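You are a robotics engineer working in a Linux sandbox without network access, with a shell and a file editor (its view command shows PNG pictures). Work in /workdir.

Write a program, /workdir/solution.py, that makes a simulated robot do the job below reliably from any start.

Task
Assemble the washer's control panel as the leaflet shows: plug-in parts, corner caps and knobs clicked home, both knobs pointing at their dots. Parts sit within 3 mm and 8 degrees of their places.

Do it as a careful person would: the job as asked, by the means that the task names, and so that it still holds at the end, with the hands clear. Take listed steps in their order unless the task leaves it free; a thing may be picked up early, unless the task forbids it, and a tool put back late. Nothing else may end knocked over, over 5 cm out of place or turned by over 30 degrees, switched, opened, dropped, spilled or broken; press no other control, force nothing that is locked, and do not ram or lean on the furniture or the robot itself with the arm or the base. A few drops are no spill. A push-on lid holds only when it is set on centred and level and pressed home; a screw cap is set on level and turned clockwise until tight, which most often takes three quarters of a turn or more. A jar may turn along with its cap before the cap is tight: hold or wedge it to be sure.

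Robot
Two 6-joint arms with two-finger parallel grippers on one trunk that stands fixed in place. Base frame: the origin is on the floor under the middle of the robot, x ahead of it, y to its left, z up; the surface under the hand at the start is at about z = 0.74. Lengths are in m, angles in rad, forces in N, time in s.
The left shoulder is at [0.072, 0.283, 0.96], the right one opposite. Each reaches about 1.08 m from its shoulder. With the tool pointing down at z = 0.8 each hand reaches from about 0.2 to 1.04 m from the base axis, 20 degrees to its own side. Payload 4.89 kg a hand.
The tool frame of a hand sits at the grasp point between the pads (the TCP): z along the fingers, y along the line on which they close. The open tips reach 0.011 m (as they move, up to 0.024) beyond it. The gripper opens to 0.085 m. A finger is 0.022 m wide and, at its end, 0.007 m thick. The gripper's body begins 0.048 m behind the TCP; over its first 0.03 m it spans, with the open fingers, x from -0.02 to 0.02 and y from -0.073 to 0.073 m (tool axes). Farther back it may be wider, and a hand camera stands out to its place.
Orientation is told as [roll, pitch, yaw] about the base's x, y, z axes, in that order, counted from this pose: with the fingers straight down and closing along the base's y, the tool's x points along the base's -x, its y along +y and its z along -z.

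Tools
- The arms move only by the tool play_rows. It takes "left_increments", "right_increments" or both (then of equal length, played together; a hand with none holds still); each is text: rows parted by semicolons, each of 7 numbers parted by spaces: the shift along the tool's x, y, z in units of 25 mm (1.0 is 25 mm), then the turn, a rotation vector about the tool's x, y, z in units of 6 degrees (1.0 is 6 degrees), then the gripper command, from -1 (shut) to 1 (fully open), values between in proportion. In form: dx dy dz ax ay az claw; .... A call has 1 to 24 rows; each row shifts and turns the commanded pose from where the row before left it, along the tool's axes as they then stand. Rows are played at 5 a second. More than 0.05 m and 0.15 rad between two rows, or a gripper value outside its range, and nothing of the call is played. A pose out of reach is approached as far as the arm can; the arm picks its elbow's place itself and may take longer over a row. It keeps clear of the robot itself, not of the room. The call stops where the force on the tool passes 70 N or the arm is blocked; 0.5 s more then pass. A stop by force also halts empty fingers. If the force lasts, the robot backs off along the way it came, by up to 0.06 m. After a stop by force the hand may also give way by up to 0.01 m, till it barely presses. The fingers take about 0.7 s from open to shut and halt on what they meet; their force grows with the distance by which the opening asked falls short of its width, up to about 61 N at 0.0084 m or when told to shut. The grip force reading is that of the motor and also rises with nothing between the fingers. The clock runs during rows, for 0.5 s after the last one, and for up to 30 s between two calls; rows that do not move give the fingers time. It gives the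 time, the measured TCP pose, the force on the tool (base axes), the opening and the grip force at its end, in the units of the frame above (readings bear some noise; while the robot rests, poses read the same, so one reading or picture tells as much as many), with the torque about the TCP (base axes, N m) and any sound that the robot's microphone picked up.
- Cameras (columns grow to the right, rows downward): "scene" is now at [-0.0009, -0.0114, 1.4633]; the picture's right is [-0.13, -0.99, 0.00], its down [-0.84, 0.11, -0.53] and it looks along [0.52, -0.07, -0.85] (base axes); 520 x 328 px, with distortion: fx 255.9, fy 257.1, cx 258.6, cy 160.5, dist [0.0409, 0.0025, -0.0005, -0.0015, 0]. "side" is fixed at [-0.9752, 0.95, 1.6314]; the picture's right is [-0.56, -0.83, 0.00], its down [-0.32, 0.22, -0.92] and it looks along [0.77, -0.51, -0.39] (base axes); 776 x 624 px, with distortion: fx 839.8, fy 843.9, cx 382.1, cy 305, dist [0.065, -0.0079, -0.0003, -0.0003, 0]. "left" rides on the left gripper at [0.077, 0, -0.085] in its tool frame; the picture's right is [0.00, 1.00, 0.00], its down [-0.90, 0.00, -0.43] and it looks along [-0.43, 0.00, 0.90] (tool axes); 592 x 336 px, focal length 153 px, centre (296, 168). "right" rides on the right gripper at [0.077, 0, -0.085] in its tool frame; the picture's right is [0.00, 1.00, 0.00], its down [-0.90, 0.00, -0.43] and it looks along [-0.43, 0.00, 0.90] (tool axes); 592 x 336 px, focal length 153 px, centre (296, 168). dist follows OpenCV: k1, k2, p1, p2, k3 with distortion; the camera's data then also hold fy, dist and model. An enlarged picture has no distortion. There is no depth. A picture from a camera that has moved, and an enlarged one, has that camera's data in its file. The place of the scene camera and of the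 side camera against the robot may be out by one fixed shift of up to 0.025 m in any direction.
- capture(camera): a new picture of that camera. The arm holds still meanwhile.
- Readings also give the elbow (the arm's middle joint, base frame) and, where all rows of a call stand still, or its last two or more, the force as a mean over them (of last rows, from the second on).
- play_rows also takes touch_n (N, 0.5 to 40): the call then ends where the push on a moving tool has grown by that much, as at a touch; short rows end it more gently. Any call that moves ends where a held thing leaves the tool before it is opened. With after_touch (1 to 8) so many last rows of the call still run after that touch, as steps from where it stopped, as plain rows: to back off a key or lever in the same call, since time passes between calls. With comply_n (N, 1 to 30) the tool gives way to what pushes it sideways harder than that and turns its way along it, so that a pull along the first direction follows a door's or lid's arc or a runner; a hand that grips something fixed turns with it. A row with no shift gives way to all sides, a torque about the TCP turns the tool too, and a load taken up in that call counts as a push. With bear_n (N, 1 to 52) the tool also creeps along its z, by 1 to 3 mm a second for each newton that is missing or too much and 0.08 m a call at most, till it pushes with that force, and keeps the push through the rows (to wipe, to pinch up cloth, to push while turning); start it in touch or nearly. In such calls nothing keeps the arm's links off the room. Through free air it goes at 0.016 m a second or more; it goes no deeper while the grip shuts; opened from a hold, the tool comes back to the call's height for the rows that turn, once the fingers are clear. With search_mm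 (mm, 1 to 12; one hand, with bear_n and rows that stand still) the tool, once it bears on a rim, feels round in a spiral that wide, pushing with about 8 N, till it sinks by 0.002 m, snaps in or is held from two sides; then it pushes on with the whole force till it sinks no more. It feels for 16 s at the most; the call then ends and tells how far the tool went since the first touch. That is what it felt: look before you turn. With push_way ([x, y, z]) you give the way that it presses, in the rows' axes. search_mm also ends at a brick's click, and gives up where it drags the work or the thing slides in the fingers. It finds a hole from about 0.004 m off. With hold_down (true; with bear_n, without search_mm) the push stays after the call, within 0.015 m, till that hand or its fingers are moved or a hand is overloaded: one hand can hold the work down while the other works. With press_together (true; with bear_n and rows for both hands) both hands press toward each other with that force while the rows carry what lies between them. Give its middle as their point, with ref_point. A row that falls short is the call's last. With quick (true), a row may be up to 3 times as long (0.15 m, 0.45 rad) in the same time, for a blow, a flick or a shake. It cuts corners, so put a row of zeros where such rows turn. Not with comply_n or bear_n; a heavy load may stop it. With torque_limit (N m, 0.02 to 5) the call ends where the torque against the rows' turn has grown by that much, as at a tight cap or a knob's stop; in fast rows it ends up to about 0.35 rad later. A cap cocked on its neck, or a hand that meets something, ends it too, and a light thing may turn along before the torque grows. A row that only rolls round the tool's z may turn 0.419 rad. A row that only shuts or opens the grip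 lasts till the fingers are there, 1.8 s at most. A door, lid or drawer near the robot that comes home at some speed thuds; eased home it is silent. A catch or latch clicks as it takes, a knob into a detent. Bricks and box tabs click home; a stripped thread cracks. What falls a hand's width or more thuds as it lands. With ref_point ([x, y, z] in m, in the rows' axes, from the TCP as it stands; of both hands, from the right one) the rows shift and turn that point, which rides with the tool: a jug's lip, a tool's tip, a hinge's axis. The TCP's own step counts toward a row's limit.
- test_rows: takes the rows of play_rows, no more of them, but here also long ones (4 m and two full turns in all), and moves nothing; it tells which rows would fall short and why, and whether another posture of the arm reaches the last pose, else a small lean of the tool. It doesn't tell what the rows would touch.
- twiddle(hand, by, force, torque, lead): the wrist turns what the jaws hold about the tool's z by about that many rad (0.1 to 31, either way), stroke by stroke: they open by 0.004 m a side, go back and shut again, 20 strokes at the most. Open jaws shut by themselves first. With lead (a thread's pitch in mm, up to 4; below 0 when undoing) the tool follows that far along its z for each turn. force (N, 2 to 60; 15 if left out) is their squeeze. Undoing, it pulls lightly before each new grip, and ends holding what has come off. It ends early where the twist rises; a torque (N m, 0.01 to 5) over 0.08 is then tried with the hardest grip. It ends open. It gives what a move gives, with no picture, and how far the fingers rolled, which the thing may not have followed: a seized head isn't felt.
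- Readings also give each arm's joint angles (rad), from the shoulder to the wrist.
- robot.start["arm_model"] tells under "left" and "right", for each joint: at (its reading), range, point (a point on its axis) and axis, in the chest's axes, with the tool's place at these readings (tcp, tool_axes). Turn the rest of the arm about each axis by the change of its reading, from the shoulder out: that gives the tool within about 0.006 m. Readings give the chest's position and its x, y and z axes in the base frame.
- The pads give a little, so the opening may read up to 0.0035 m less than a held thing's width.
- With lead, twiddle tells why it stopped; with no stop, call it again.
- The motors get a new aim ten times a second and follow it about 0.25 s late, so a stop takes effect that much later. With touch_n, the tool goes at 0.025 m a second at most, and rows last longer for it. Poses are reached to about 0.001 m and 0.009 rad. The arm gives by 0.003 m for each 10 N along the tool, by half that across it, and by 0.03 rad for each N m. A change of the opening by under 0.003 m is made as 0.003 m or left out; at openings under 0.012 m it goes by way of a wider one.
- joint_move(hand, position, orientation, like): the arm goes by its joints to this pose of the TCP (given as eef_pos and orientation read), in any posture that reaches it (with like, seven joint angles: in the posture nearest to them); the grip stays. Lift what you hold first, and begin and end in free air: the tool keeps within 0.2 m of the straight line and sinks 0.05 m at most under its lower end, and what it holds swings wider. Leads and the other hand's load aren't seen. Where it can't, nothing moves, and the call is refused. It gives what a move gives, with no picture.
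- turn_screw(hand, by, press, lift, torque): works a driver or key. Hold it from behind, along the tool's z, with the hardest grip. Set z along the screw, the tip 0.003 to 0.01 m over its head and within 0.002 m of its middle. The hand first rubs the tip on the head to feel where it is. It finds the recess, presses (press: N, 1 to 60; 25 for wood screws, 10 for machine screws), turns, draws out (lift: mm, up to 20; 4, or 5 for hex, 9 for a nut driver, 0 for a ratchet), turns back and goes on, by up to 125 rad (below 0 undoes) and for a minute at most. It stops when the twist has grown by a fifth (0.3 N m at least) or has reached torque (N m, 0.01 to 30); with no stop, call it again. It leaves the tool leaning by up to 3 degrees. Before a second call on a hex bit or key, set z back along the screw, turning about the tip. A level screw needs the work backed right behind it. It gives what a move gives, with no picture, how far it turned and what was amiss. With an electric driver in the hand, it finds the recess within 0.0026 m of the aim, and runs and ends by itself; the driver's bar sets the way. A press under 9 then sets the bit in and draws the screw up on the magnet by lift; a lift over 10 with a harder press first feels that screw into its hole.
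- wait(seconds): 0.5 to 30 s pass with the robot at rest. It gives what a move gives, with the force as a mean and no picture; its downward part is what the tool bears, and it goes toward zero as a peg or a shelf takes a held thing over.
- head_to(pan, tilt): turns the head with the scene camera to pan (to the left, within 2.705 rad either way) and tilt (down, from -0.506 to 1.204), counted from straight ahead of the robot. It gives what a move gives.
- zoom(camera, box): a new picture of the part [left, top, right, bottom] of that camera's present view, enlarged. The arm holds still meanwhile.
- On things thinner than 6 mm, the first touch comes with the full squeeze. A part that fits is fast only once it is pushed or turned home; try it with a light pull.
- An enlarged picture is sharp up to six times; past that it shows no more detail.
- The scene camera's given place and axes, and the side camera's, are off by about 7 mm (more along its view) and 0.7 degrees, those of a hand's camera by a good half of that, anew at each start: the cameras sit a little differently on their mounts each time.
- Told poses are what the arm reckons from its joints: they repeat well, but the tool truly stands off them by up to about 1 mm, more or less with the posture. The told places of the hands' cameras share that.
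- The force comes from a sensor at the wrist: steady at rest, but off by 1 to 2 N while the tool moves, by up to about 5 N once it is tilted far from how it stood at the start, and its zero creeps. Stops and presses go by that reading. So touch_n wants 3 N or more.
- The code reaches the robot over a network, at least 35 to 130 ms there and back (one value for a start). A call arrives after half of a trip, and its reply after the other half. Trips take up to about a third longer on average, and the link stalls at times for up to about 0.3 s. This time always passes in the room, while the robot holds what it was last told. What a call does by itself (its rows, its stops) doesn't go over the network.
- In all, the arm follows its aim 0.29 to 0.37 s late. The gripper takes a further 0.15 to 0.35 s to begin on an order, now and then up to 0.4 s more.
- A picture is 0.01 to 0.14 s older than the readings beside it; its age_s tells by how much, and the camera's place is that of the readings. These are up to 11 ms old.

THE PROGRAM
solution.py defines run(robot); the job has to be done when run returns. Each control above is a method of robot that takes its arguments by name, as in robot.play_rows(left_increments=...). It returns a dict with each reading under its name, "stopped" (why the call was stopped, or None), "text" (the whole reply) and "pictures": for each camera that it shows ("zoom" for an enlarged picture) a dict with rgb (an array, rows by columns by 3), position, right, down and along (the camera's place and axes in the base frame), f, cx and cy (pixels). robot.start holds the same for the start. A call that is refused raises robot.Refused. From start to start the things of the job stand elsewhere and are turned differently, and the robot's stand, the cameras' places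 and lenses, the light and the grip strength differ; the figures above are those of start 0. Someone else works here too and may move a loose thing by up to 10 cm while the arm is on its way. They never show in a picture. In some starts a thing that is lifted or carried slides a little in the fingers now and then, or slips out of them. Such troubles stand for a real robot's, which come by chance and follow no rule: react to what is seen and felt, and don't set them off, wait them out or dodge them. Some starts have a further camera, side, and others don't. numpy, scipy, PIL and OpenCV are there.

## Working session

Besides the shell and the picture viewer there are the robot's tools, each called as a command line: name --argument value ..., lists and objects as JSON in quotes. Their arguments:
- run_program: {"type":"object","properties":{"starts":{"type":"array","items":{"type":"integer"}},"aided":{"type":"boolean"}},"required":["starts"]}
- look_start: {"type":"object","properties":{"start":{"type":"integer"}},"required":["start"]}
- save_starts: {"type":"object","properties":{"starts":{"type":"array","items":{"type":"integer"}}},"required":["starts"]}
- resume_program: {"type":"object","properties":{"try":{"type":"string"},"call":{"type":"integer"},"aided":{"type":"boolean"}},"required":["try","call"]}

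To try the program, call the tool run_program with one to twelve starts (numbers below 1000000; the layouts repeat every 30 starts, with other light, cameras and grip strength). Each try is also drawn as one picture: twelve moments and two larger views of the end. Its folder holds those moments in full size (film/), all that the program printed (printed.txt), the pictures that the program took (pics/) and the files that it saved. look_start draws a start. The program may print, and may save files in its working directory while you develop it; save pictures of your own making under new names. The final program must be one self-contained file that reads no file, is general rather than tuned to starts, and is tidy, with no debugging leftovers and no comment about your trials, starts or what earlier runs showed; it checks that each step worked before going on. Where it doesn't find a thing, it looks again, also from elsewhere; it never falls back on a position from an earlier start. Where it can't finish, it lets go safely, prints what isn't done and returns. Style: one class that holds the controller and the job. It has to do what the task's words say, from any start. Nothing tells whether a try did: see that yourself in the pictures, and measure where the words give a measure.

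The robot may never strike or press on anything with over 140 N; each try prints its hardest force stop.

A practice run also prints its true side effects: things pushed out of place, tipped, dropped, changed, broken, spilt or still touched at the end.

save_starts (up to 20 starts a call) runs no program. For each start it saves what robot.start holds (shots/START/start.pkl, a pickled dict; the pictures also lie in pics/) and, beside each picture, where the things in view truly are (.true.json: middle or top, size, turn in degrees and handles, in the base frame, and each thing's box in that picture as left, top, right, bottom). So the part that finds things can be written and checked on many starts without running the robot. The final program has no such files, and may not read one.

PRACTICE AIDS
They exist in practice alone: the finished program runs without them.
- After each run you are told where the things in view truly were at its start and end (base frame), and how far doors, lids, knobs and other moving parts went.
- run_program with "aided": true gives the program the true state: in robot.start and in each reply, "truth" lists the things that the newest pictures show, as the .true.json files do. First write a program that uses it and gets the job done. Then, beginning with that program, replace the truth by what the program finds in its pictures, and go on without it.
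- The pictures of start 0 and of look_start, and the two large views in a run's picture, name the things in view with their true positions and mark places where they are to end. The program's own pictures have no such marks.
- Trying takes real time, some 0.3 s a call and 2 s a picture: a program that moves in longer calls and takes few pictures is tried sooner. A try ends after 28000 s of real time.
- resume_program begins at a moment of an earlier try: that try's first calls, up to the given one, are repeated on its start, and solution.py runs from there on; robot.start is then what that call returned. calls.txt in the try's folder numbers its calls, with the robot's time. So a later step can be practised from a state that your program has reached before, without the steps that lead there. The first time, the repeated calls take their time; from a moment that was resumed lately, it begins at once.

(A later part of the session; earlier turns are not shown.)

```bash
cd /workdir && cat src/p3_vision.py
```

```text
# ---------------------------------------------------------------- predicting what a camera sees


def project(view, points, camera=None):
    camera = view.camera if camera is None else camera
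    local = (points - camera[:3, 3]) @ camera[:3, :3]
    return local[..., :2] / np.maximum(local[..., 2:], 1e-3) * view.f + view.centre


def rays(view, pixels):
    pixels = np.asarray(pixels, float)
    return unit(np.concatenate([(pixels - view.centre) / view.f, np.ones(pixels.shape[:-1] + (1,))], -1)
                @ view.camera[:3, :3].T)


def on_plane(view, pixels, z):
    way, eye = rays(view, pixels), view.camera[:3, 3]
    return eye + way * ((z - eye[2]) / np.minimum(way[..., 2:], -1e-3))


def in_frame(view, pixels, margin=3):
    return ((pixels >= margin) & (pixels <= view.size - 1 - margin)).all(-1)


def span(body, eye, ways):
    """Where rays enter and leave a convex solid, and through which faces."""
    rate = ways @ body.normals.T
    rate[np.abs(rate) < 1e-9] = 1e-9
    reach = (body.offsets - body.normals @ eye) / rate
    entries, exits = np.where(rate < 0, reach, -np.inf), np.where(rate > 0, reach, np.inf)
    return entries.max(1), exits.min(1), entries.argmax(1), exits.argmin(1)


def cast(scene, eye, ways):
    """Distance, shaded colour and index in scene (-1: the table) of what each ray meets first."""
    depth = np.where(ways[:, 2] < -1e-3, (TABLE_Z - 0.5 * MM - eye[2]) / np.minimum(ways[:, 2], -1e-3), 9.0)
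    colour = np.tile(np.array(PAINT["table"], float), (len(ways), 1))
    owner = np.full(len(ways), -1)
    for index, (model, T) in enumerate(scene):
        start, local = apply(inverse(T), eye), ways @ T[:3, :3]
        for body in model:
            to_middle = body.middle - start
            near = np.flatnonzero(to_middle @ to_middle - (local @ to_middle) ** 2 < body.radius ** 2)
            if not len(near):
                continue
            enter, leave, face, _ = span(body, start, local[near])
            normal = body.normals[face]
            for hole in body.holes:
                first, last, _, wall = span(hole, start, local[near])
                within = (first <= enter + 1e-6) & (enter < last)
                enter = np.where(within, last + 2e-6, enter)
                normal[within] = -hole.normals[wall[within]]
            hit = (enter < leave) & (enter > 0) & (enter < depth[near])
            depth[near[hit]], owner[near[hit]] = enter[hit], index
            colour[near[hit]] = body.colour * (0.6 + 0.4 * (normal[hit] @ T[2, :3]))[:, None]
    return depth, colour, owner


def segments(body, eye):
    """The creases of a solid and, if it is round, the two lines of its outline."""
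    facing = body.normals[:-2] @ eye > body.offsets[:-2]
    upright = facing != np.roll(facing, 1) if body.smooth else np.ones(len(facing), bool)
    return (np.vstack([body.lower, body.upper, body.lower[upright]]),
            np.vstack([np.roll(body.lower, -1, 0), np.roll(body.upper, -1, 0), body.upper[upright]]))


def tones(rgb):
    """Colours as two hue values and a weak brightness value, so that shadows count for little."""
    mix = np.array([[0.71, -0.71, 0.0], [0.41, 0.41, -0.82], [0.2, 0.2, 0.2]], np.float32)
    return np.log(np.asarray(rgb, np.float32) + 10.0) @ mix.T


def outline(view, model, T, others=(), spacing=5.0):
    """Points on the model's visible edges, each with its direction in the picture and the contrast expected."""
    eye = view.camera[:3, 3]
    local_eye = apply(inverse(T), eye)
    lines = [segments(b, local_eye) for body in model for b in (body, *body.holes)]
    a, b = np.vstack([line[0] for line in lines]), np.vstack([line[1] for line in lines])
    run = project(view, apply(T, b)) - project(view, apply(T, a))
    length = np.minimum(np.linalg.norm(run, axis=1), 1500.0)
    ends = np.cumsum(length)
    marks = np.arange(spacing / 2, ends[-1], spacing)
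    k = np.searchsorted(ends, marks)
    points = b[k] + (a[k] - b[k]) * ((ends[k] - marks) / length[k])[:, None]
    pixels = project(view, apply(T, points))
    keep = in_frame(view, pixels)
    points, pixels, normals = points[keep], pixels[keep], unit(run[k[keep]])[:, ::-1] * (1, -1)
    depth, colour, owner = (x.reshape(3, len(points), *x.shape[1:]) for x in cast(
        [(model, T), view.fingers, *others], eye, rays(view, np.vstack([pixels, pixels - 1.5 * normals, pixels + 1.5 * normals]))))
    contrast = tones(colour[2]) - tones(colour[1])
    strength = np.linalg.norm(contrast, axis=1)
    distance = np.linalg.norm(apply(T, points) - eye, axis=1)
    keep = (depth[0] > distance - 0.4 * MM) & (strength > 0.1) & (owner == 0).any(0)
    keep &= ~((owner > 0) & (depth < distance - 3 * MM)).any(0)
    return Bag(view=view, points=points[keep], normals=normals[keep], contrast=unit(contrast[keep]),
               strength=strength[keep])


# ---------------------------------------------------------------- fitting models to pictures


def sample(image, pixels):
    pixels = np.asarray(pixels, np.float32)
    flat = pixels.reshape(-1, 2)
    rows = np.vstack([flat, np.zeros((-len(flat) % 256 + 256, 2), np.float32)]).reshape(-1, 256, 2)
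    values = cv2.remap(image, rows, None, cv2.INTER_LINEAR, borderMode=cv2.BORDER_REPLICATE)
    return values.reshape(-1, *image.shape[2:])[:len(flat)].reshape(*pixels.shape[:-1], *image.shape[2:])


def match(edges, T, reach):
    """Find each predicted edge point in the picture, within reach pixels across the edge."""
    view, steps = edges.view, np.arange(-reach - 3, reach + 4)
    pixels = project(view, apply(T, edges.points))
    across = pixels[:, None] + steps[:, None] * edges.normals[:, None]
    along = 1.5 * edges.normals[:, None, ::-1] * (1, -1)
    profile = sum(sample(view.smooth, across + side * along) for side in (-1, 0, 1)) / 3
    toned = tones(profile)
    score = np.einsum("nkc,nc->nk", toned[:, 4:] - toned[:, :-4], edges.contrast)[:, 1:-1]
    slope = np.linalg.norm(profile[:, 2:] - profile[:, :-2], axis=2)[:, 1:-1]
    before, peak, after = slope[:, :-2], slope[:, 1:-1], slope[:, 2:]
    score = np.where((peak >= before) & (peak > after), score / np.minimum(edges.strength, 0.6)[:, None], 0.0)
    best = (np.minimum(score, 0.8) * (1 - 0.4 * (steps[3:-3] / reach) ** 2)).argmax(1)
    rows = np.arange(len(best))
    before, peak, after = before[rows, best], peak[rows, best], after[rows, best]
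    offset = steps[3:-3][best] + np.clip((after - before) / (4 * peak - 2 * before - 2 * after + 1e-6), -0.5, 0.5)
    edges.found = pixels + offset[:, None] * edges.normals
    edges.weight = np.clip((score[rows, best] - 0.1) / 0.3, 0.0, 1.0)
    return edges


def misses(edges, T, camera=None):
    return ((project(edges.view, apply(T, edges.points), camera) - edges.found) * edges.normals).sum(1)


def solve(residuals, weight, leeway, scale):
    """Robust least squares from zero; leeway is how far each unknown is expected to be from it."""
    leeway = np.asarray(leeway, float)
    x, free = np.zeros(len(leeway)), np.flatnonzero(leeway > 0)
    for _ in range(2):
        r = residuals(x)
        J = np.array([(residuals(x + 1e-5 * np.eye(len(x))[i]) - r) / 1e-5 for i in free]).T
        step = np.zeros(len(free))
        for _ in range(6):
            w = weight / (1 + ((r + J @ step) / scale) ** 2) ** 2
            step = -np.linalg.solve(J.T @ (J * w[:, None]) + np.diag(leeway[free] ** -2),
                                    J.T @ (w * r) + x[free] * leeway[free] ** -2)
        x[free] += step
    return x


FLAT = (0.01, 0.01, 0, 0, 0, 0.2)


def fit(views, model, T, others=(), leeway=FLAT, reaches=(8, 4, 3), axes=np.eye(3)):
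    """Settle the model on its edges; gives its pose, the share of the edges that agree and their number."""
    def moved(x):
        return nudged(T, np.r_[axes @ x[:3], axes @ x[3:]])

    share, count = 0.0, 0
    for reach in reaches:
        sets = [match(e, T, reach) for e in (outline(v, model, T, others) for v in views) if len(e.points)]
        count = sum(len(e.points) for e in sets)
        if count < 12:
            return Bag(pose=T, share=0.0, count=count)
        weight = np.concatenate([e.weight for e in sets])
        T = moved(solve(lambda x: np.concatenate([misses(e, moved(x)) for e in sets]), weight, leeway, reach / 2))
        share = np.mean((np.abs(np.concatenate([misses(e, T) for e in sets])) < 1.3) * weight)
    return Bag(pose=T, share=share, count=count)


def sweep(view, model, poses, others=(), radius=0.01):
    """Slide the model over the table round each of the poses; gives (score, pose) for each, the best first."""
    pixel = np.linalg.norm(poses[0][:3, 3] - view.camera[:3, 3]) / view.f
    step = max(2.0 * pixel, radius / 12)
    toned = tones(cv2.GaussianBlur(view.rgb, (0, 0), 0.6 * step / pixel))
    slopes = [cv2.Sobel(toned, cv2.CV_32F, *order) * (0.3 * step / pixel) for order in ((1, 0), (0, 1))]
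    line = np.arange(-np.ceil(radius / step), np.ceil(radius / step) + 1) * step
    grid = np.array([(x, y, 0.0) for x in line for y in line])
    results = []
    for T in poses:
        edges = outline(view, model, T, others, spacing=6.0)
        if len(edges.points) < 10:
            results.append((0.0, T))
            continue
        some = slice(None, None, len(edges.points) // 250 + 1)
        pixels = project(view, apply(T, edges.points[some]) + grid[:, None])
        score = sum((sample(slope, pixels) * edges.contrast[some]).sum(2) * edges.normals[some, i]
                    for i, slope in enumerate(slopes))
        score = (np.clip(score / np.minimum(edges.strength[some], 0.6), -0.3, 1.0) * in_frame(view, pixels, 0)).mean(1)
        results.append((score.max(), shift(*grid[score.argmax()]) @ T))
    return sorted(results, key=lambda result: -result[0])


# ---------------------------------------------------------------- finding things on the table


def top_view(view, z, pixel=1.5 * MM, reach=0.45):
    """The picture laid out on a level plane: its colours, where they are valid, and each cell's place."""
    eye = view.camera[:3, 3]
    line = np.arange(-1, 1, pixel / min(reach, 1.2 * (eye[2] - z))) * min(reach, 1.2 * (eye[2] - z))
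    places = np.stack(np.meshgrid(eye[0] + line, eye[1] + line, [z], indexing="ij"), -1)[:, :, 0]
    pixels = project(view, places)
    return sample(view.smooth, pixels), in_frame(view, pixels, 1), places


def find_plate(view, thing, z=TABLE_Z):
    """The board or the fascia, with its foot at the height z, by the large patch of its colour."""
    colours, valid, places = top_view(view, z + 0.008, 3 * MM)
    toned = tones(colours)[..., :2]
    table, own = tones(PAINT["table"])[:2], tones(PAINT[thing.paint])[:2]
    mask = valid & (np.linalg.norm(toned - own, axis=2) < np.linalg.norm(toned - table, axis=2))
    mask = cv2.morphologyEx(mask.astype(np.uint8), cv2.MORPH_CLOSE, np.ones((5, 5), np.uint8))
    count, labels = cv2.connectedComponents(cv2.morphologyEx(mask, cv2.MORPH_OPEN, np.ones((5, 5), np.uint8)))
    best = Bag(pose=None, share=0.0)
    for label in range(1, count):
        patch = places[labels == label][:, :2].astype(np.float32)
        (x, y), sides, heading = cv2.minAreaRect(patch)
        if 0.18 < max(sides) < 0.38 and 0.05 < min(sides) < 0.16:
            heading += 90 * (sides[0] < sides[1])
            poses = [shift(x, y, z) @ spin("z", heading + half + a) for half in (0, 180) for a in range(-6, 7, 2)]
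            for _, guess in sweep(view, thing.model, poses, radius=0.012 + abs(0.3 - max(sides)) / 2)[:3]:
                found = fit([view], thing.model, guess, reaches=(5, 3, 3))
                best = found if found.share > best.share and found.count > 100 else best
    return best


def find_leaflet(view, near):
    poses = [shift(*near) @ spin("z", heading) for heading in range(-114, -65, 6)]
    guess = sweep(view, LEAFLET.model, poses, radius=0.2)[0][1]
    guess = sweep(view, LEAFLET.model, [guess @ spin("z", a) for a in range(-6, 7, 2)], radius=0.03)[0][1]
    return fit([view], LEAFLET.model, guess, reaches=(8, 5, 3))


def blobs(view, scene):
    """What stands out from the table where the things of the scene do not hide it, and a test of whether a place
    was in plain view."""
    pixel = 1.5 * MM
    colours, valid, places = top_view(view, TABLE_Z + 0.012, pixel)
    eye, origin, hidden = view.camera[:3, 3], places[0, 0], np.zeros(valid.shape, np.uint8)
    for model, T in scene:
        for body in model:
            way = apply(T, np.vstack([body.lower, body.upper])) - eye
            shadow = (eye + way * (origin - eye)[2] / np.minimum(way[:, 2:], -0.02) - origin) / pixel
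            cv2.fillConvexPoly(hidden, cv2.convexHull(np.int32(shadow[:, 1::-1].round())), 1)
    plain = cv2.erode(np.uint8(valid), np.ones((25, 25), np.uint8), borderValue=0) & (1 - hidden)
    plain &= (np.linalg.norm((places - eye)[..., :2], axis=2) < 0.72 * (eye - origin)[2]) & (places[..., 0] > 0.2)
    valid &= cv2.dilate(hidden, np.ones((5, 5), np.uint8)) == 0

    def in_view(place):
        return bool(plain[tuple(np.clip(np.int32((place - origin)[:2] / pixel), 0, np.array(plain.shape) - 1))])

    if valid.sum() < 500:
        return [], lambda place: False
    toned = tones(colours)
    toned -= np.median(toned[valid], axis=0)
    coarse = np.uint8(np.clip((toned * valid[..., None])[::2, ::2] * 100 + 128, 0, 255))
    ground = cv2.resize(cv2.medianBlur(coarse, 33), valid.shape[::-1]) / 100 - 1.28
    contrast = np.linalg.norm((toned - ground) * (1, 1, 0.5), axis=2) * valid
    mask = cv2.morphologyEx(np.uint8(contrast > 0.19), cv2.MORPH_CLOSE, np.ones((3, 3), np.uint8))
    count, labels, stats, _ = cv2.connectedComponentsWithStats(
        cv2.morphologyEx(mask, cv2.MORPH_OPEN, np.ones((3, 3), np.uint8)))
    found = []
    for label in range(1, count):
        if stats[label, 4] * pixel ** 2 > 90e-6 and stats[label, 2:4].max() * pixel < 0.12:
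            within = labels == label
            core = within & (contrast >= np.median(contrast[within]))
            rim = places[within & (cv2.erode(np.uint8(within), np.ones((3, 3), np.uint8)) == 0)][::3]
            found.append(Bag(place=places[within].mean(0), area=within.sum() * pixel ** 2,
                             tone=np.median(toned[core], axis=0) + tones(PAINT["table"]),
                             cloud=np.vstack([rim + z * UP for z in (-0.008, 0.006, 0.02)])))
    return [blob for blob in found if in_view(blob.place)], in_view


def usual_area(part):
    length, width, height = part.size
    return length * (width + height) * (0.59 if part.round else 0.78)


def unlikeness(blob, part):
    """How far a blob's colour and size are from a part's."""
    own = tones(PAINT[part.paint])
    leeway = 0.1 + 0.1 * np.linalg.norm(own[:2])
    return np.hypot(np.linalg.norm((blob.tone - own) / (leeway, leeway, 0.2)), np.log(blob.area / usual_area(part)) / 0.35)


def postures(view, part, place, others):
    """The ways in which the part may be resting at this place, the best fit first."""
    sides = [spin("x", 0), spin("x", 180), spin("x", 90)] + ([] if part.round else [spin("y", 90)])
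    fits = []
    for side in sides:
        standing = abs(side[2, 2]) > 0.5
        span_of_turns = 360 / len(part.turns) if standing else 360
        headings = [0] if span_of_turns < 45 else np.arange(0, span_of_turns, 10)
        guesses = sweep(view, part.model, [resting(part, spin("z", a) @ side, place) for a in headings], others, 0.014)
        tried = []
        for score, guess in guesses[:8]:
            if score > 0.6 * guesses[0][0] and all(np.trace(T[:3, :3].T @ guess[:3, :3]) < 2.7 for T in tried):
                tried.append(guess)
                fits.append(settle(view, part, guess, others))
    return sorted(fits, key=lambda found: -found.share)


def settle(view, part, T, others):
    """Fit a part that rests on the table near the pose T."""
    leeway = (0.01, 0.01, 0, 0, 0, 0.2 if len(part.turns) < 12 or abs(T[2, 2]) < 0.5 else 0)
    return fit([view], part.model, T, others, leeway, (9, 5, 3))


def faces(view, part, T):
    """Whether the camera has a good view of the part's top."""
    return unit(view.camera[:3, 3] - apply(T, (0, 0, part.size[2]))) @ T[:3, 2] > 0.38


def marked(view, part, T):
    """How much lighter the marks on the part's top look than the ground between them."""
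    light, dark = (np.median(tones(sample(view.smooth, project(view, apply(T, p))))[:, 2]) for p in part.marks)
    return light - dark


# ---------------------------------------------------------------- finding what has fallen on the board or the fascia


def novelty(before, after, carry, level, paint, ground):
    """For each pixel of the later picture: 1 where something of this paint has come onto the ground, else -1. carry
    leads from the later places of things at about this level to their earlier ones."""
    pixels = np.stack(np.meshgrid(*map(np.arange, after.size)), -1)
    old = tones(sample(before.smooth, project(before, apply(carry, on_plane(after, pixels, level))))) * (1, 1, 1.5)
    new = tones(cv2.GaussianBlur(after.rgb, (0, 0), 1.1)) * (1, 1, 1.5)
    new -= np.median(new - old, axis=(0, 1))
    gap = np.linalg.norm(np.maximum(np.maximum(cv2.erode(old, None) - new, new - cv2.dilate(old, None)), 0), axis=2)
    own, other, table = (np.linalg.norm((new - tones(PAINT[name]))[..., :2], axis=2) for name in (paint, ground, "table"))
    return np.float32(np.clip(gap * (own < np.minimum(other + 0.2, table + 0.1)) / 0.12 - 1, -1, 1))


def support(views, points):
    """How strongly the pictures' evidence speaks for something being at each of the points."""
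    pixels = [project(view, points) for view in views]
    return sum(sample(view.evidence, at) * in_frame(view, at, 0) for view, at in zip(views, pixels)) / len(views)


def newcomer(views, plate, part):
    """Where the part has come to lie on or against the plate, and how far off that may be; or None."""
    step = 3 * MM
    places = apply(plate, np.moveaxis(np.mgrid[-60:61, -28:29, 2:22], 0, -1) * step)
    score = ndimage.gaussian_filter(support(views, places), 0.3 * np.sort(part.size)[1] / step, mode="constant", cval=-1)
    log('newcomer', round(float(score.max()), 2))
    if score.max() < 0.15:
        return None
    patches = ndimage.label(score > 0.5 * score.max())[0]
    return places[patches == patches.flat[score.argmax()]].mean(0), max(4 * MM, 0.2 * part.radius)


def crease_field(view, blur):
    """The direction of the picture's edges, as a vector at twice their angle."""
    gx, gy = (cv2.Sobel(tones(view.smooth), cv2.CV_32F, *order) for order in ((1, 0), (0, 1)))
    field = np.dstack([(gy * gy - gx * gx).sum(2), -2 * (gx * gy).sum(2)])
    return cv2.GaussianBlur(field / (np.linalg.norm(field, axis=2, keepdims=True) + 0.08), (0, 0), blur)


def creases(body, spacing):
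    """Points along a solid's edges, as rows of: place, direction, and the normals of the two faces that meet there;
    and which of them lie on the flank of a round solid."""
    sides, count = body.normals[:-2], len(body.lower)
    a = np.vstack([body.lower, body.upper, body.lower])
    run = np.vstack([np.roll(body.lower, -1, 0), np.roll(body.upper, -1, 0), body.upper]) - a
    others = np.vstack([[-UP] * count, [UP] * count, np.roll(sides, 1, 0)])
    length = np.linalg.norm(run, axis=1)
    marks = np.arange(spacing / 2, length.sum(), spacing)
    k = np.searchsorted(length.cumsum(), marks)
    places = a[k] + run[k] * (1 - (length.cumsum()[k] - marks) / length[k])[:, None]
    return np.stack([places, unit(run[k]), np.tile(sides, (3, 1))[k], others[k]], 1), body.smooth & (k >= 2 * count)


def tumble_search(part, middle, spread, portraits, views):
    """Likely poses of a part that may lie any way up near this middle: a swarm of guesses closes in on those that
    fill what is new in the portraits and that have their edges where the views show edges."""
    bodies = [body for body in part.model if np.ptp(bounds([body])[:, 2]) > 2.5 * MM]
    centre, random = bounds(bodies).mean(0), np.random.default_rng(0)
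    edges, flank = map(np.concatenate, zip(*(creases(body, 0.3 * part.radius) for body in bodies)))
    edges[:, 0] -= centre
    inside = 0.85 * (random.permutation(part.cloud)[:80] - centre)
    turns, places = Rotation.random(3000, random_state=0), middle + random.normal(0, spread, (3000, 3))
    for blur in np.geomspace(0.7 * spread, 0.1 * spread, 14):
        R = turns.as_matrix().transpose(0, 2, 1)
        score = 0.3 * len(views) * support(portraits, inside @ R + places[:, None]).mean(1)
        points, ways, *normals = edges.transpose(1, 0, 2)[:, None] @ R
        points = points + places[:, None]
        for view in views:
            eye, pixels = view.camera[:3, 3], project(view, points)
            one, other = ((normal * (eye - points)).sum(2) > 0 for normal in normals)
            shown = (one != other) | (one & ~flank)
            x, y = np.moveaxis(unit(project(view, points + MM * ways) - pixels), 2, 0)
            sigma = blur * view.f / np.linalg.norm(middle - eye)
            field = sample(crease_field(view, sigma), pixels) * (1 + sigma / 2)
            score += ((field[..., 0] * (x * x - y * y) + field[..., 1] * 2 * x * y) * shown).sum(1) / shown.sum(1)
        kept = np.repeat(np.argsort(-score)[:300], 10)
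        jolt = random.normal(0, blur, (2, 3000, 3)) * (np.arange(3000) % 10 > 0)[:, None]
        turns, places = Rotation.from_rotvec(jolt[0] / part.radius) * turns[kept], places[kept] + 0.7 * jolt[1]
    flips = Rotation.create_group("D2" if part.round or part is FASCIA else "O").as_rotvec()
    return [pose(places[0], turns[0].as_rotvec()) @ pose(turn=flip) @ shift(*-centre) for flip in flips]
```

```bash
cd /workdir && cat src/p4_arm.py src/p5_control.py
```

```text
# ---------------------------------------------------------------- the arms and the room they take

UPPER_ARM, FOREARM, SIDESTEP, WRIST, HAND, LINK_RADIUS = 0.425, 0.392, 0.134, 0.1, 0.242, 0.05
DOWN = np.diag([-1.0, 1.0, -1.0, 1.0])
LENS = np.array([[0, -0.9029, -0.4299, 0.077], [1, 0, 0, 0], [0, -0.4299, 0.9029, -0.085], [0, 0, 0, 1]])
FRAME, FOCAL = np.array([592.0, 336.0]), 152.8
FULL_WIDTH, SLACK = 0.0852, 0.009
WIDE_SEARCH = dict(rows=(-0.3, -0.05, 0.2), columns=(-0.55, -0.18, 0.18, 0.55))


def tip_reach(width):
    """How far the fingertips stand beyond the TCP at this opening."""
    return np.sqrt(0.0575 ** 2 - (width / 2 - 0.0057) ** 2) - 0.0329


def hand_boxes(width):
    """The gripper as boxes in the tool frame: (low corner, high corner) for each."""
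    h, t = width / 2 / MM, tip_reach(width) / MM
    finger = np.array([[-11, h, t - 37.5, 11, h + 7.5, t], [-7.5, h + 7.5, t - 37.5, 7.5, h + 13.5, t - 6],
                       [-20, h, t - 60, 20, min(h + 33, 73), t - 35]])
    other = finger[:, [0, 4, 2, 3, 1, 5]] * (1, -1, 1, 1, -1, 1)
    body = [[-21, -73, -90, 21, 73, -42], [-38, -45, -145, 38, 45, -88], [30, -16, -135, 107, 16, -85],
            [-59, -17, -131, -30, 17, -82]]
    return np.vstack([finger, other, body]).reshape(-1, 2, 3) * MM


def lowest(boxes, T):
    """The height of the lowest corner of boxes that ride with T."""
    return T[2, 3] + (boxes * T[2, :3]).min(1).sum(1).min()


def finger_model(width):
    return [block(*box.mean(0)[:2], *box[:, 2], (box[1] - box[0])[:2], "finger") for box in hand_boxes(width)[:6] / MM]


def wrist_of(base, at, way):
    """For a tool at this place that points this way: the wrist's middle, the arm's heading, the way to the first
    wrist joint's side, and the way from that joint out to the wrist's middle."""
    wrist = at - HAND * way
    dx, dy = (wrist - base)[:2]
    pan = np.arctan2(dy, dx) + np.sign(base[1]) * np.arcsin(min(SIDESTEP / np.hypot(dx, dy), 1.0))
    ahead, left = np.array([np.cos(pan), np.sin(pan), 0.0]), np.array([-np.sin(pan), np.cos(pan), 0.0])
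    return wrist, ahead, left * np.sign(base[1]), unit(np.cross(way, left))


def roll_of(base, T):
    """The angle of the last joint."""
    outward = wrist_of(base, T[:3, 3], T[:3, 2])[3]
    return np.arctan2(outward @ T[:3, 1], -outward @ T[:3, 0])


def tool_pose(base, at, way, roll):
    T, outward = pose(at), wrist_of(base, at, way)[3]
    T[:3, :3] = np.c_[-outward, np.cross(outward, way), way]
    return T @ pose(turn=(0, 0, roll))


def links(base, T):
    """The forearm and the wrist as pairs of end points, or None where the arm cannot take this pose."""
    way = T[:3, 2]
    wrist, ahead, side, outward = wrist_of(base, T[:3, 3], way)
    joint = wrist - WRIST * outward
    out, up = (joint - base) @ ahead, (joint - base)[2]
    length = np.hypot(out, up)
    if out < 0.1 or not 0.17 < length < UPPER_ARM + FOREARM - 0.008:
        return None
    if abs(way @ side) > 0.9 or abs(roll_of(base, T)) > 2.98:
        return None
    lift = np.arctan2(up, out) + np.arccos((UPPER_ARM ** 2 + length ** 2 - FOREARM ** 2) / (2 * UPPER_ARM * length))
    chain = [base + UPPER_ARM * (np.cos(lift) * ahead + np.sin(lift) * UP), joint + SIDESTEP * side, joint, wrist,
             wrist + 0.1 * way]
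    return np.array([chain[:-1], chain[1:]]).transpose(1, 0, 2)


def between(base, A, B, stride=0.045):
    """Tool poses from A (left out) to B, close enough for rows; the last joint never passes through its stop."""
    rolls = roll_of(base, A), roll_of(base, B)
    count = max(1, int(np.ceil(np.linalg.norm(B[:3, 3] - A[:3, 3]) / stride)))
    while True:
        poses = [tool_pose(base, A[:3, 3] * (1 - s) + B[:3, 3] * s, unit(A[:3, 2] * (1 - s) + B[:3, 2] * s),
                           rolls[0] * (1 - s) + rolls[1] * s) for s in np.arange(1, count + 1) / count]
        cosine = min(np.trace(P[:3, :3].T @ Q[:3, :3]) / 2 - 0.5 for P, Q in zip([A] + poses, poses))
        turn = np.arccos(min(cosine, 1.0))
        if turn < 0.145 or count > 200:
            return poses
        count = int(count * turn / 0.14) + 1


def room(base, T, boxes, points):
    """The gap that the gripper's boxes and the arm keep to the points; below zero for a clash or out of reach."""
    chain = links(base, T)
    if chain is None or lowest(boxes, T) < TABLE_Z + 2 * MM:
        return -1.0
    x, y, _ = np.vstack([chain[:, 1], T[:3, 3]]).T
    if (x < 0.12).any() or (y * np.sign(base[1]) < 0.064 - 0.8 * x).any():  # the trunk's and the other arm's ground
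        return -1.0
    gap = chain[..., 2].min() - LINK_RADIUS - TABLE_Z
    high = points[points[:, 2] > chain[..., 2].min() - LINK_RADIUS - 0.03]
    if len(high):
        run, to = chain[:, 1] - chain[:, 0], high[:, None] - chain[:, 0]
        along = np.clip((to * run).sum(2) / (run * run).sum(1), 0, 1)
        gap = min(gap, np.linalg.norm(to - along[..., None] * run, axis=2).min() - LINK_RADIUS)
    local = (points - T[:3, 3]) @ T[:3, :3]
    local = local[((local > boxes[:, 0].min(0) - 0.03) & (local < boxes[:, 1].max(0) + 0.03)).all(1)][:, None]
    if len(local):
        outside = np.maximum(boxes[:, 0] - local, local - boxes[:, 1])
        gap = min(gap, (np.linalg.norm(np.maximum(outside, 0), axis=2) + np.minimum(outside.max(2), 0)).min())
    return min(gap, 0.03)


def grasps(part, T):
    """Ways to take a part that rests at T: plumb, leaning, or at a slant that lets the hand tip it a quarter turn
    towards upright. Each has the tool's pose, the width between the fingers and how the part is turned afterwards."""
    level = T[:3, 0] if abs(T[2, 0]) < 0.5 else T[:3, 2]
    spot = shift(*middle_of(part, T)[:2], TABLE_Z) @ spin("z", np.degrees(np.arctan2(level[1], level[0])))
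    drum = part.round and abs(T[2, 2]) > 0.5
    found = []
    for heading in range(0, 360, 30 if drum else 90):
        F = spot @ spin("z", heading)
        length, width, height = part.size if drum else np.abs(F[:3, :3].T @ T[:3, :3]).round() @ part.size
        if width > 0.06 or (part.round and abs(F[:3, 1] @ T[:3, 2]) > 0.5):
            continue
        ways = [("plumb", 0, 0), ("leaning", 30, 0), ("leaning", 30, 180)]
        if T[2, 2] < -0.5 or F[:3, 0] @ T[:3, 2] > 0.5:
            ways += [("tipping", 55, 0), ("tipping", 48, 0), ("tipping", 35, 180)]
        for style, slant, roll in ways:
            floor, back = 0.011 * np.sin(np.radians(slant)) + 3 * MM, 0.011 * np.cos(np.radians(slant)) + 3 * MM
            tip, after = shift(z=max(floor, height - part.bite)), T
            if style == "tipping":
                tip = shift(max(back - length / 2, -3 * MM), 0, max(floor, height / 2 - 3 * MM))
                after = F @ spin("y", -90) @ inverse(F) @ T
            tool = F @ tip @ spin("y", slant) @ DOWN @ spin("z", roll) @ shift(z=-tip_reach(width))
            found.append(Bag(style=style, tool=tool, width=width, after=after))
    return found


class PanelAssembler:
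    """Assembles the control panel, by the hand cameras and the wrist's force."""

    def __init__(self, robot):
        self.robot, self.now = robot, robot.start
        chest = np.array(self.now["chest position"])
        self.base = {hand: chest + self.now["arm_model"][hand]["point"][0] for hand in ("left", "right")}
        self.aim = {hand: self.tool(hand) for hand in self.base}
        self.opening = {hand: FULL_WIDTH for hand in self.base}
        self.mount = {hand: np.eye(4) for hand in self.base}
        self.offsets = {hand: [] for hand in self.base}  # of the cameras' told places against the arms' readings
        self.cruise = TABLE_Z + 0.27  # the height that all of a travelling hand stays above
        self.board = self.leaflet = self.fascia = None  # poses; the fascia's while it lies on the table
        self.seated, self.loose = [], []  # the parts in their seats, and the blobs on the table
        self.active, self.load, self.clicked = "right", None, False

    # ------------------------------------------------------------ moving

    def tool(self, hand):
        T = pose(self.now[hand + "_eef_pos"])
        T[:3, :3] = Rotation.from_euler("xyz", self.now[hand + "_orientation"]).as_matrix()
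        return T @ DOWN

    def play(self, hand, poses, **options):
        """Lead the tool through the poses; gives why it stopped early, or None."""
        claw = 2 * self.opening[hand] / FULL_WIDTH - 1
        for first in range(0, len(poses), 24):
            rows, aim = [], self.aim[hand]
            for T in poses[first:first + 24]:
                step, aim = inverse(aim) @ T, T
                row = (*step[:3, 3] / 0.025, *turn_of(step) / np.radians(6), claw)
                rows.append(" ".join(f"{value:.6f}" for value in row))
            self.now, self.aim[hand] = self.robot.play_rows(**{hand + "_increments": ";".join(rows)}, **options), aim
            self.clicked |= "snap" in self.now.get("heard", "")
            if self.now.get('heard') or self.now['stopped']: log('    ~', self.now.get('heard'), (self.now['stopped'] or '').replace('the force on the tool changed by as much as was asked; the commanded pose now lies on the row\'s line, as far along as the tool got', 'TOUCH'))  #dev
            if self.now["stopped"]:
                self.aim[hand] = self.tool(hand)
            if self.load and self.now[self.load.hand + "_grip_width"] < self.load.width / 2:
                self.load = None
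                raise RuntimeError("it slipped out of the fingers")
            if self.now["stopped"]:
                return self.now["stopped"]
        return None

    def move(self, hand, *stations):
        """Go through free air from station to station, and make sure of the last one."""
        for _ in range(3):
            legs = zip((self.aim[hand], *stations), stations)
            poses = [T for A, B in legs for T in between(self.base[hand], A, B)]
            stopped = self.play(hand, poses + poses[-1:])
            there, stations = self.tool(hand), stations[-1:]
            miss, twist = np.abs(there - poses[-1])[:3, 3].max(), np.linalg.norm(turn_of(inverse(there) @ poses[-1]))
            if not stopped and miss < 1.5 * MM and twist < 0.015:
                return
            self.aim[hand] = there
            if stopped or miss > 0.02:
                break
        if stopped or miss > 3 * MM or twist > 0.04:
            raise RuntimeError(f"the {hand} arm did not get there ({stopped or 'it fell short'})")

    def trim(self, hand, T, goal):
        """Step what rides with the tool from T to the goal, by the arm's smallest steps; says whether it was there."""
        steps = np.repeat([MM, np.radians(0.5)], 3)
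        error = np.r_[goal[:3, 3] - T[:3, 3], turn_of(goal @ inverse(T))] / steps
        count = np.where(np.abs(error) < (0.58, 0.58, 1.5, 1.0, 1.0, 0.8), 0.0, error.round())
        if count.any():
            poses = between(self.base[hand], self.aim[hand], nudged(self.aim[hand], count * steps))
            if self.play(hand, poses + poses[-1:]):
                raise RuntimeError(f"the {hand} arm was stopped ({self.now['stopped']})")
        return not count.any()

    def lower(self, hand, depth, force=4.0, stride=4 * MM):
        """Sink straight down by this much at most, until the push has grown by force; says whether it has."""
        start, count = self.aim[hand], int(np.ceil(depth / stride))
        stopped = self.play(hand, [shift(z=-depth * (i + 1) / count) @ start for i in range(count)], touch_n=force)
        if stopped:
            self.aim[hand] = shift(z=self.tool(hand)[2, 3] - start[2, 3]) @ start
        return bool(stopped)

    def outfit(self, hand):
        """The boxes of a gripper and of what it holds."""
        if not self.load or self.load.hand != hand:
            return hand_boxes(self.opening[hand])
        corners = apply(self.load.held, self.load.kind.cloud)
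        return np.vstack([hand_boxes(self.load.width), [[corners.min(0), corners.max(0)]]])

    def route(self, hand, start, goal):
        """Stations that lead up, across and down to the goal clear of everything, or None."""
        base, boxes, points = self.base[hand], self.outfit(hand), self.obstacles()
        for height in self.cruise + np.array([0.0, 0.04, 0.1, 0.17, 0.24]):
            A, B = (shift(z=max(0.0, height - lowest(boxes, T))) @ T for T in (start, goal))
            straight = between(base, A, B)
            for bend in (0.0, -0.1, 0.1, -0.2):
                M = shift(bend) @ straight[len(straight) // 2]
                path = between(base, A, M) + between(base, M, B) if bend else straight
                if all(lowest(boxes, T) > self.cruise - 0.01 and room(base, T, boxes, points) > 0.01 for T in path):
                    return [A, M, B, goal] if bend else [A, B, goal]
        return None

    def travel(self, hand, goal):
        self.park("left" if hand == "right" else "right")
        self.active = hand
        stations = self.route(hand, self.aim[hand], goal)
        if not stations:
            raise RuntimeError(f"the {hand} arm has no clear way")
        self.move(hand, *stations)

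    def park(self, hand):
        base = self.base[hand]
        rest = tool_pose(base, np.array([0.36, base[1] * 1.55, TABLE_Z + 0.33]), -UP, 0.0)
        if np.linalg.norm(self.aim[hand][:3, 3] - rest[:3, 3]) > 0.02:
            self.move(hand, *self.route(hand, self.aim[hand], rest) or [rest])

    def grip(self, hand, width):
        self.opening[hand] = min(width, FULL_WIDTH)
        self.play(hand, [self.aim[hand]] * 2)
        return self.now[hand + "_grip_width"]

    # ------------------------------------------------------------ looking

    def look(self, hand, point=None, radius=0.02):
        """An enlarged picture round a point or, without one, of all that the fingers leave free."""
        box = np.array([127.0, 0.0, 465.0, 192.0])
        if point is not None:
            x, y, depth = apply(inverse(self.tool(hand) @ LENS @ self.mount[hand]), point)
            half = FRAME / 2 * np.clip(2 * FOCAL * radius / depth / FRAME[1], 1 / 6, 0.9)
            middle = np.clip(FRAME / 2 + FOCAL * np.array([x, y]) / depth, half, FRAME - half)
            box = np.r_[middle - half, middle + half]
        shot = self.robot.zoom(camera=hand, box=[float(edge) for edge in box])["pictures"]["zoom"]
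        told, rgb = pose(shot["position"]), shot["rgb"].astype(np.float32)
        told[:3, :3] = Rotation.from_matrix(np.c_[shot["right"], shot["down"], shot["along"]]).as_matrix()
        self.offsets[hand].append((told @ inverse(LENS) - self.tool(hand))[:3, 3])
        told = shift(*-np.mean(self.offsets[hand], axis=0)) @ told
        tool = told @ inverse(LENS)
        return Bag(camera=told @ self.mount[hand], tool=tool, f=shot["f"], size=np.array(rgb.shape[1::-1]),
                   centre=np.array([shot["cx"], shot["cy"]]) - 0.5, rgb=rgb, smooth=cv2.GaussianBlur(rgb, (0, 0), 0.8),
                   fingers=(finger_model(self.now[hand + "_grip_width"]), tool))

    def stand_over(self, hand, point, distance, headings, angles=(10, 25), lean=0):
        """Bring the camera to where it sees the point from this far; of the headings the first that will do."""
        base, boxes, points = self.base[hand], self.outfit(hand), self.obstacles()
        for heading in headings:
            for angle in np.radians(angles):
                sight = LENS[:3, 3] + distance * np.array([-np.sin(angle), 0, np.cos(angle)])
                T = shift(*point) @ spin("z", heading) @ spin("y", lean) @ DOWN @ shift(*-sight)
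                if room(base, T, boxes, points) > 0.015 and self.route(hand, self.aim[hand], T):
                    self.travel(hand, T)
                    return True
        return False

    def scene(self):
        """The models of the things whose poses are known."""
        placed = [(BOARD, self.board), (LEAFLET, self.leaflet), (FASCIA, self.fascia)]
        placed += [(done.kind, self.board @ done.seat) for done in self.seated]
        return [(thing, T) for thing, T in placed if T is not None]

    def models(self):
        return [(thing.model, T) for thing, T in self.scene()]

    def obstacles(self):
        points = [np.zeros((1, 3))] + [apply(T, thing.cloud) for thing, T in self.scene()]
        if self.leaflet is not None:
            points.append(BACKDROP + (self.leaflet[0, 3] + 0.22, 0, TABLE_Z))
        return np.vstack(points + [blob.cloud for blob in self.loose])

    def hands_for(self, place):
        """Both hands, the one better placed for it first."""
        def strain(hand):
            away = np.linalg.norm((place - self.base[hand])[:2])
            return away + 10 * max(0.34 - away, 0.0) - 0.1 * (hand == self.active)
        return sorted(self.base, key=strain)

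    def overlook(self, place, height=0.42):
        """Bring a camera over the place, looking away from the robot as that shows no glare; gives its hand."""
        for lean, headings in ((0, (0, -30, 30)), (25, (0, -30, 30)), (0, (-60, 60, -100, 100)), (25, (-60, 60))):
            for hand in self.hands_for(place):
                if self.stand_over(hand, place, height, headings, (12, 24, 33), lean):
                    return hand
        return None

    def face(self):
        """What shows of the panel from above: the thing and its pose on the board."""
        return (BOARD, np.eye(4)) if self.vacant(FASCIA) else (FASCIA, FASCIA.seats[0])

    def vacant(self, part):
        return [seat for seat in part.seats if all(np.abs(done.seat - seat)[:3, 3].max() > MM for done in self.seated)]

    def find_board(self):
        thing, seat = self.face()
        places = [(0.52, 0.0), (0.78, 0.0), (0.35, 0.0), (0.55, -0.3), (0.55, 0.3)]
        for place in places if self.board is None else [self.board[:2, 3], *places]:
            hand = self.overlook(np.r_[place, TABLE_Z], 0.45)
            found = hand and find_plate(self.look(hand), thing, TABLE_Z + seat[2, 3])
            if found and found.share > 0.4:
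                self.board = found.pose @ inverse(seat)
                return
        raise RuntimeError("the control board was not found")

    def find_leaflet(self):
        for beyond, aside in ((0.15, 0.0), (0.22, -0.15), (0.22, 0.15)):
            place = self.board[:3, 3] + (beyond, aside, 0)
            hand = self.overlook(place, 0.47)
            found = hand and find_leaflet(self.look(hand), place + (0.05, 0, 0))
            if found and found.share > 0.55 and found.count > 45:
                self.leaflet, self.cruise = found.pose, TABLE_Z + 0.08
                return
        self.cruise = TABLE_Z + 0.08

    def calibrate(self, hand):
        """Learn how the camera sits on its mount, from views of the board from all sides."""
        sightings = []
        for heading, lean in ((-150, 0), (-75, 0), (0, -20), (75, 0), (150, 0)):
            if self.stand_over(hand, self.board[:3, 3], 0.26, (heading, heading + 20, heading - 20), lean=lean):
                view = self.look(hand)
                guess = sweep(view, BOARD.model, [self.board @ spin("z", a) for a in (-2, 0, 2)], radius=0.02)[0][1]
                found = fit([view], BOARD.model, guess, leeway=(0.01,) * 3 + (0.02,) * 3, reaches=(6, 4, 3))
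                if found.share > 0.35:
                    sightings.append((view, found.pose))
        if len(sightings) < 3:
            raise RuntimeError(f"the {hand} camera did not see the board well")
        for scale in (20.0, 1.5, 1.0):
            sets = [match(outline(view, BOARD.model, T), T, 3) for view, T in sightings]

            def residuals(x):
                board, change = nudged(self.board, x[:6]), pose(x[6:9], x[9:])
                return np.concatenate([misses(edges, board, edges.view.camera @ change) for edges in sets])

            x = solve(residuals, np.concatenate([edges.weight for edges in sets]), FLAT + (0.01,) * 6, scale)
            self.board, change = nudged(self.board, x[:6]), pose(x[6:9], x[9:])
            self.mount[hand] = self.mount[hand] @ change
            for view, _ in sightings:
                view.camera = view.camera @ change
            sightings = [(view, self.board) for view, _ in sightings]

    def scan(self, hand):
        """Bring what is known of the loose things up to date, as far as the camera sees from here."""
        view = self.look(hand)
        if self.fascia is None and self.vacant(FASCIA):
            found = find_plate(view, FASCIA)
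            self.fascia = found.pose if found.share > 0.55 else None
        seen, in_view = blobs(view, [view.fingers, *self.models()])
        self.loose = seen + [old for old in self.loose if not in_view(old.place)
                             and all(np.linalg.norm(old.place - new.place) > 0.015 for new in seen)]

    def survey(self, rows=(-0.2, 0.08), columns=(-0.37, 0.0, 0.37)):
        order = 1 if self.active == "right" else -1
        for index, aside in enumerate(columns[::order]):
            for beyond in rows[::(-1) ** index]:
                hand = self.overlook(self.board[:3, 3] + (beyond, aside, 0))
                if hand:
                    self.scan(hand)
```

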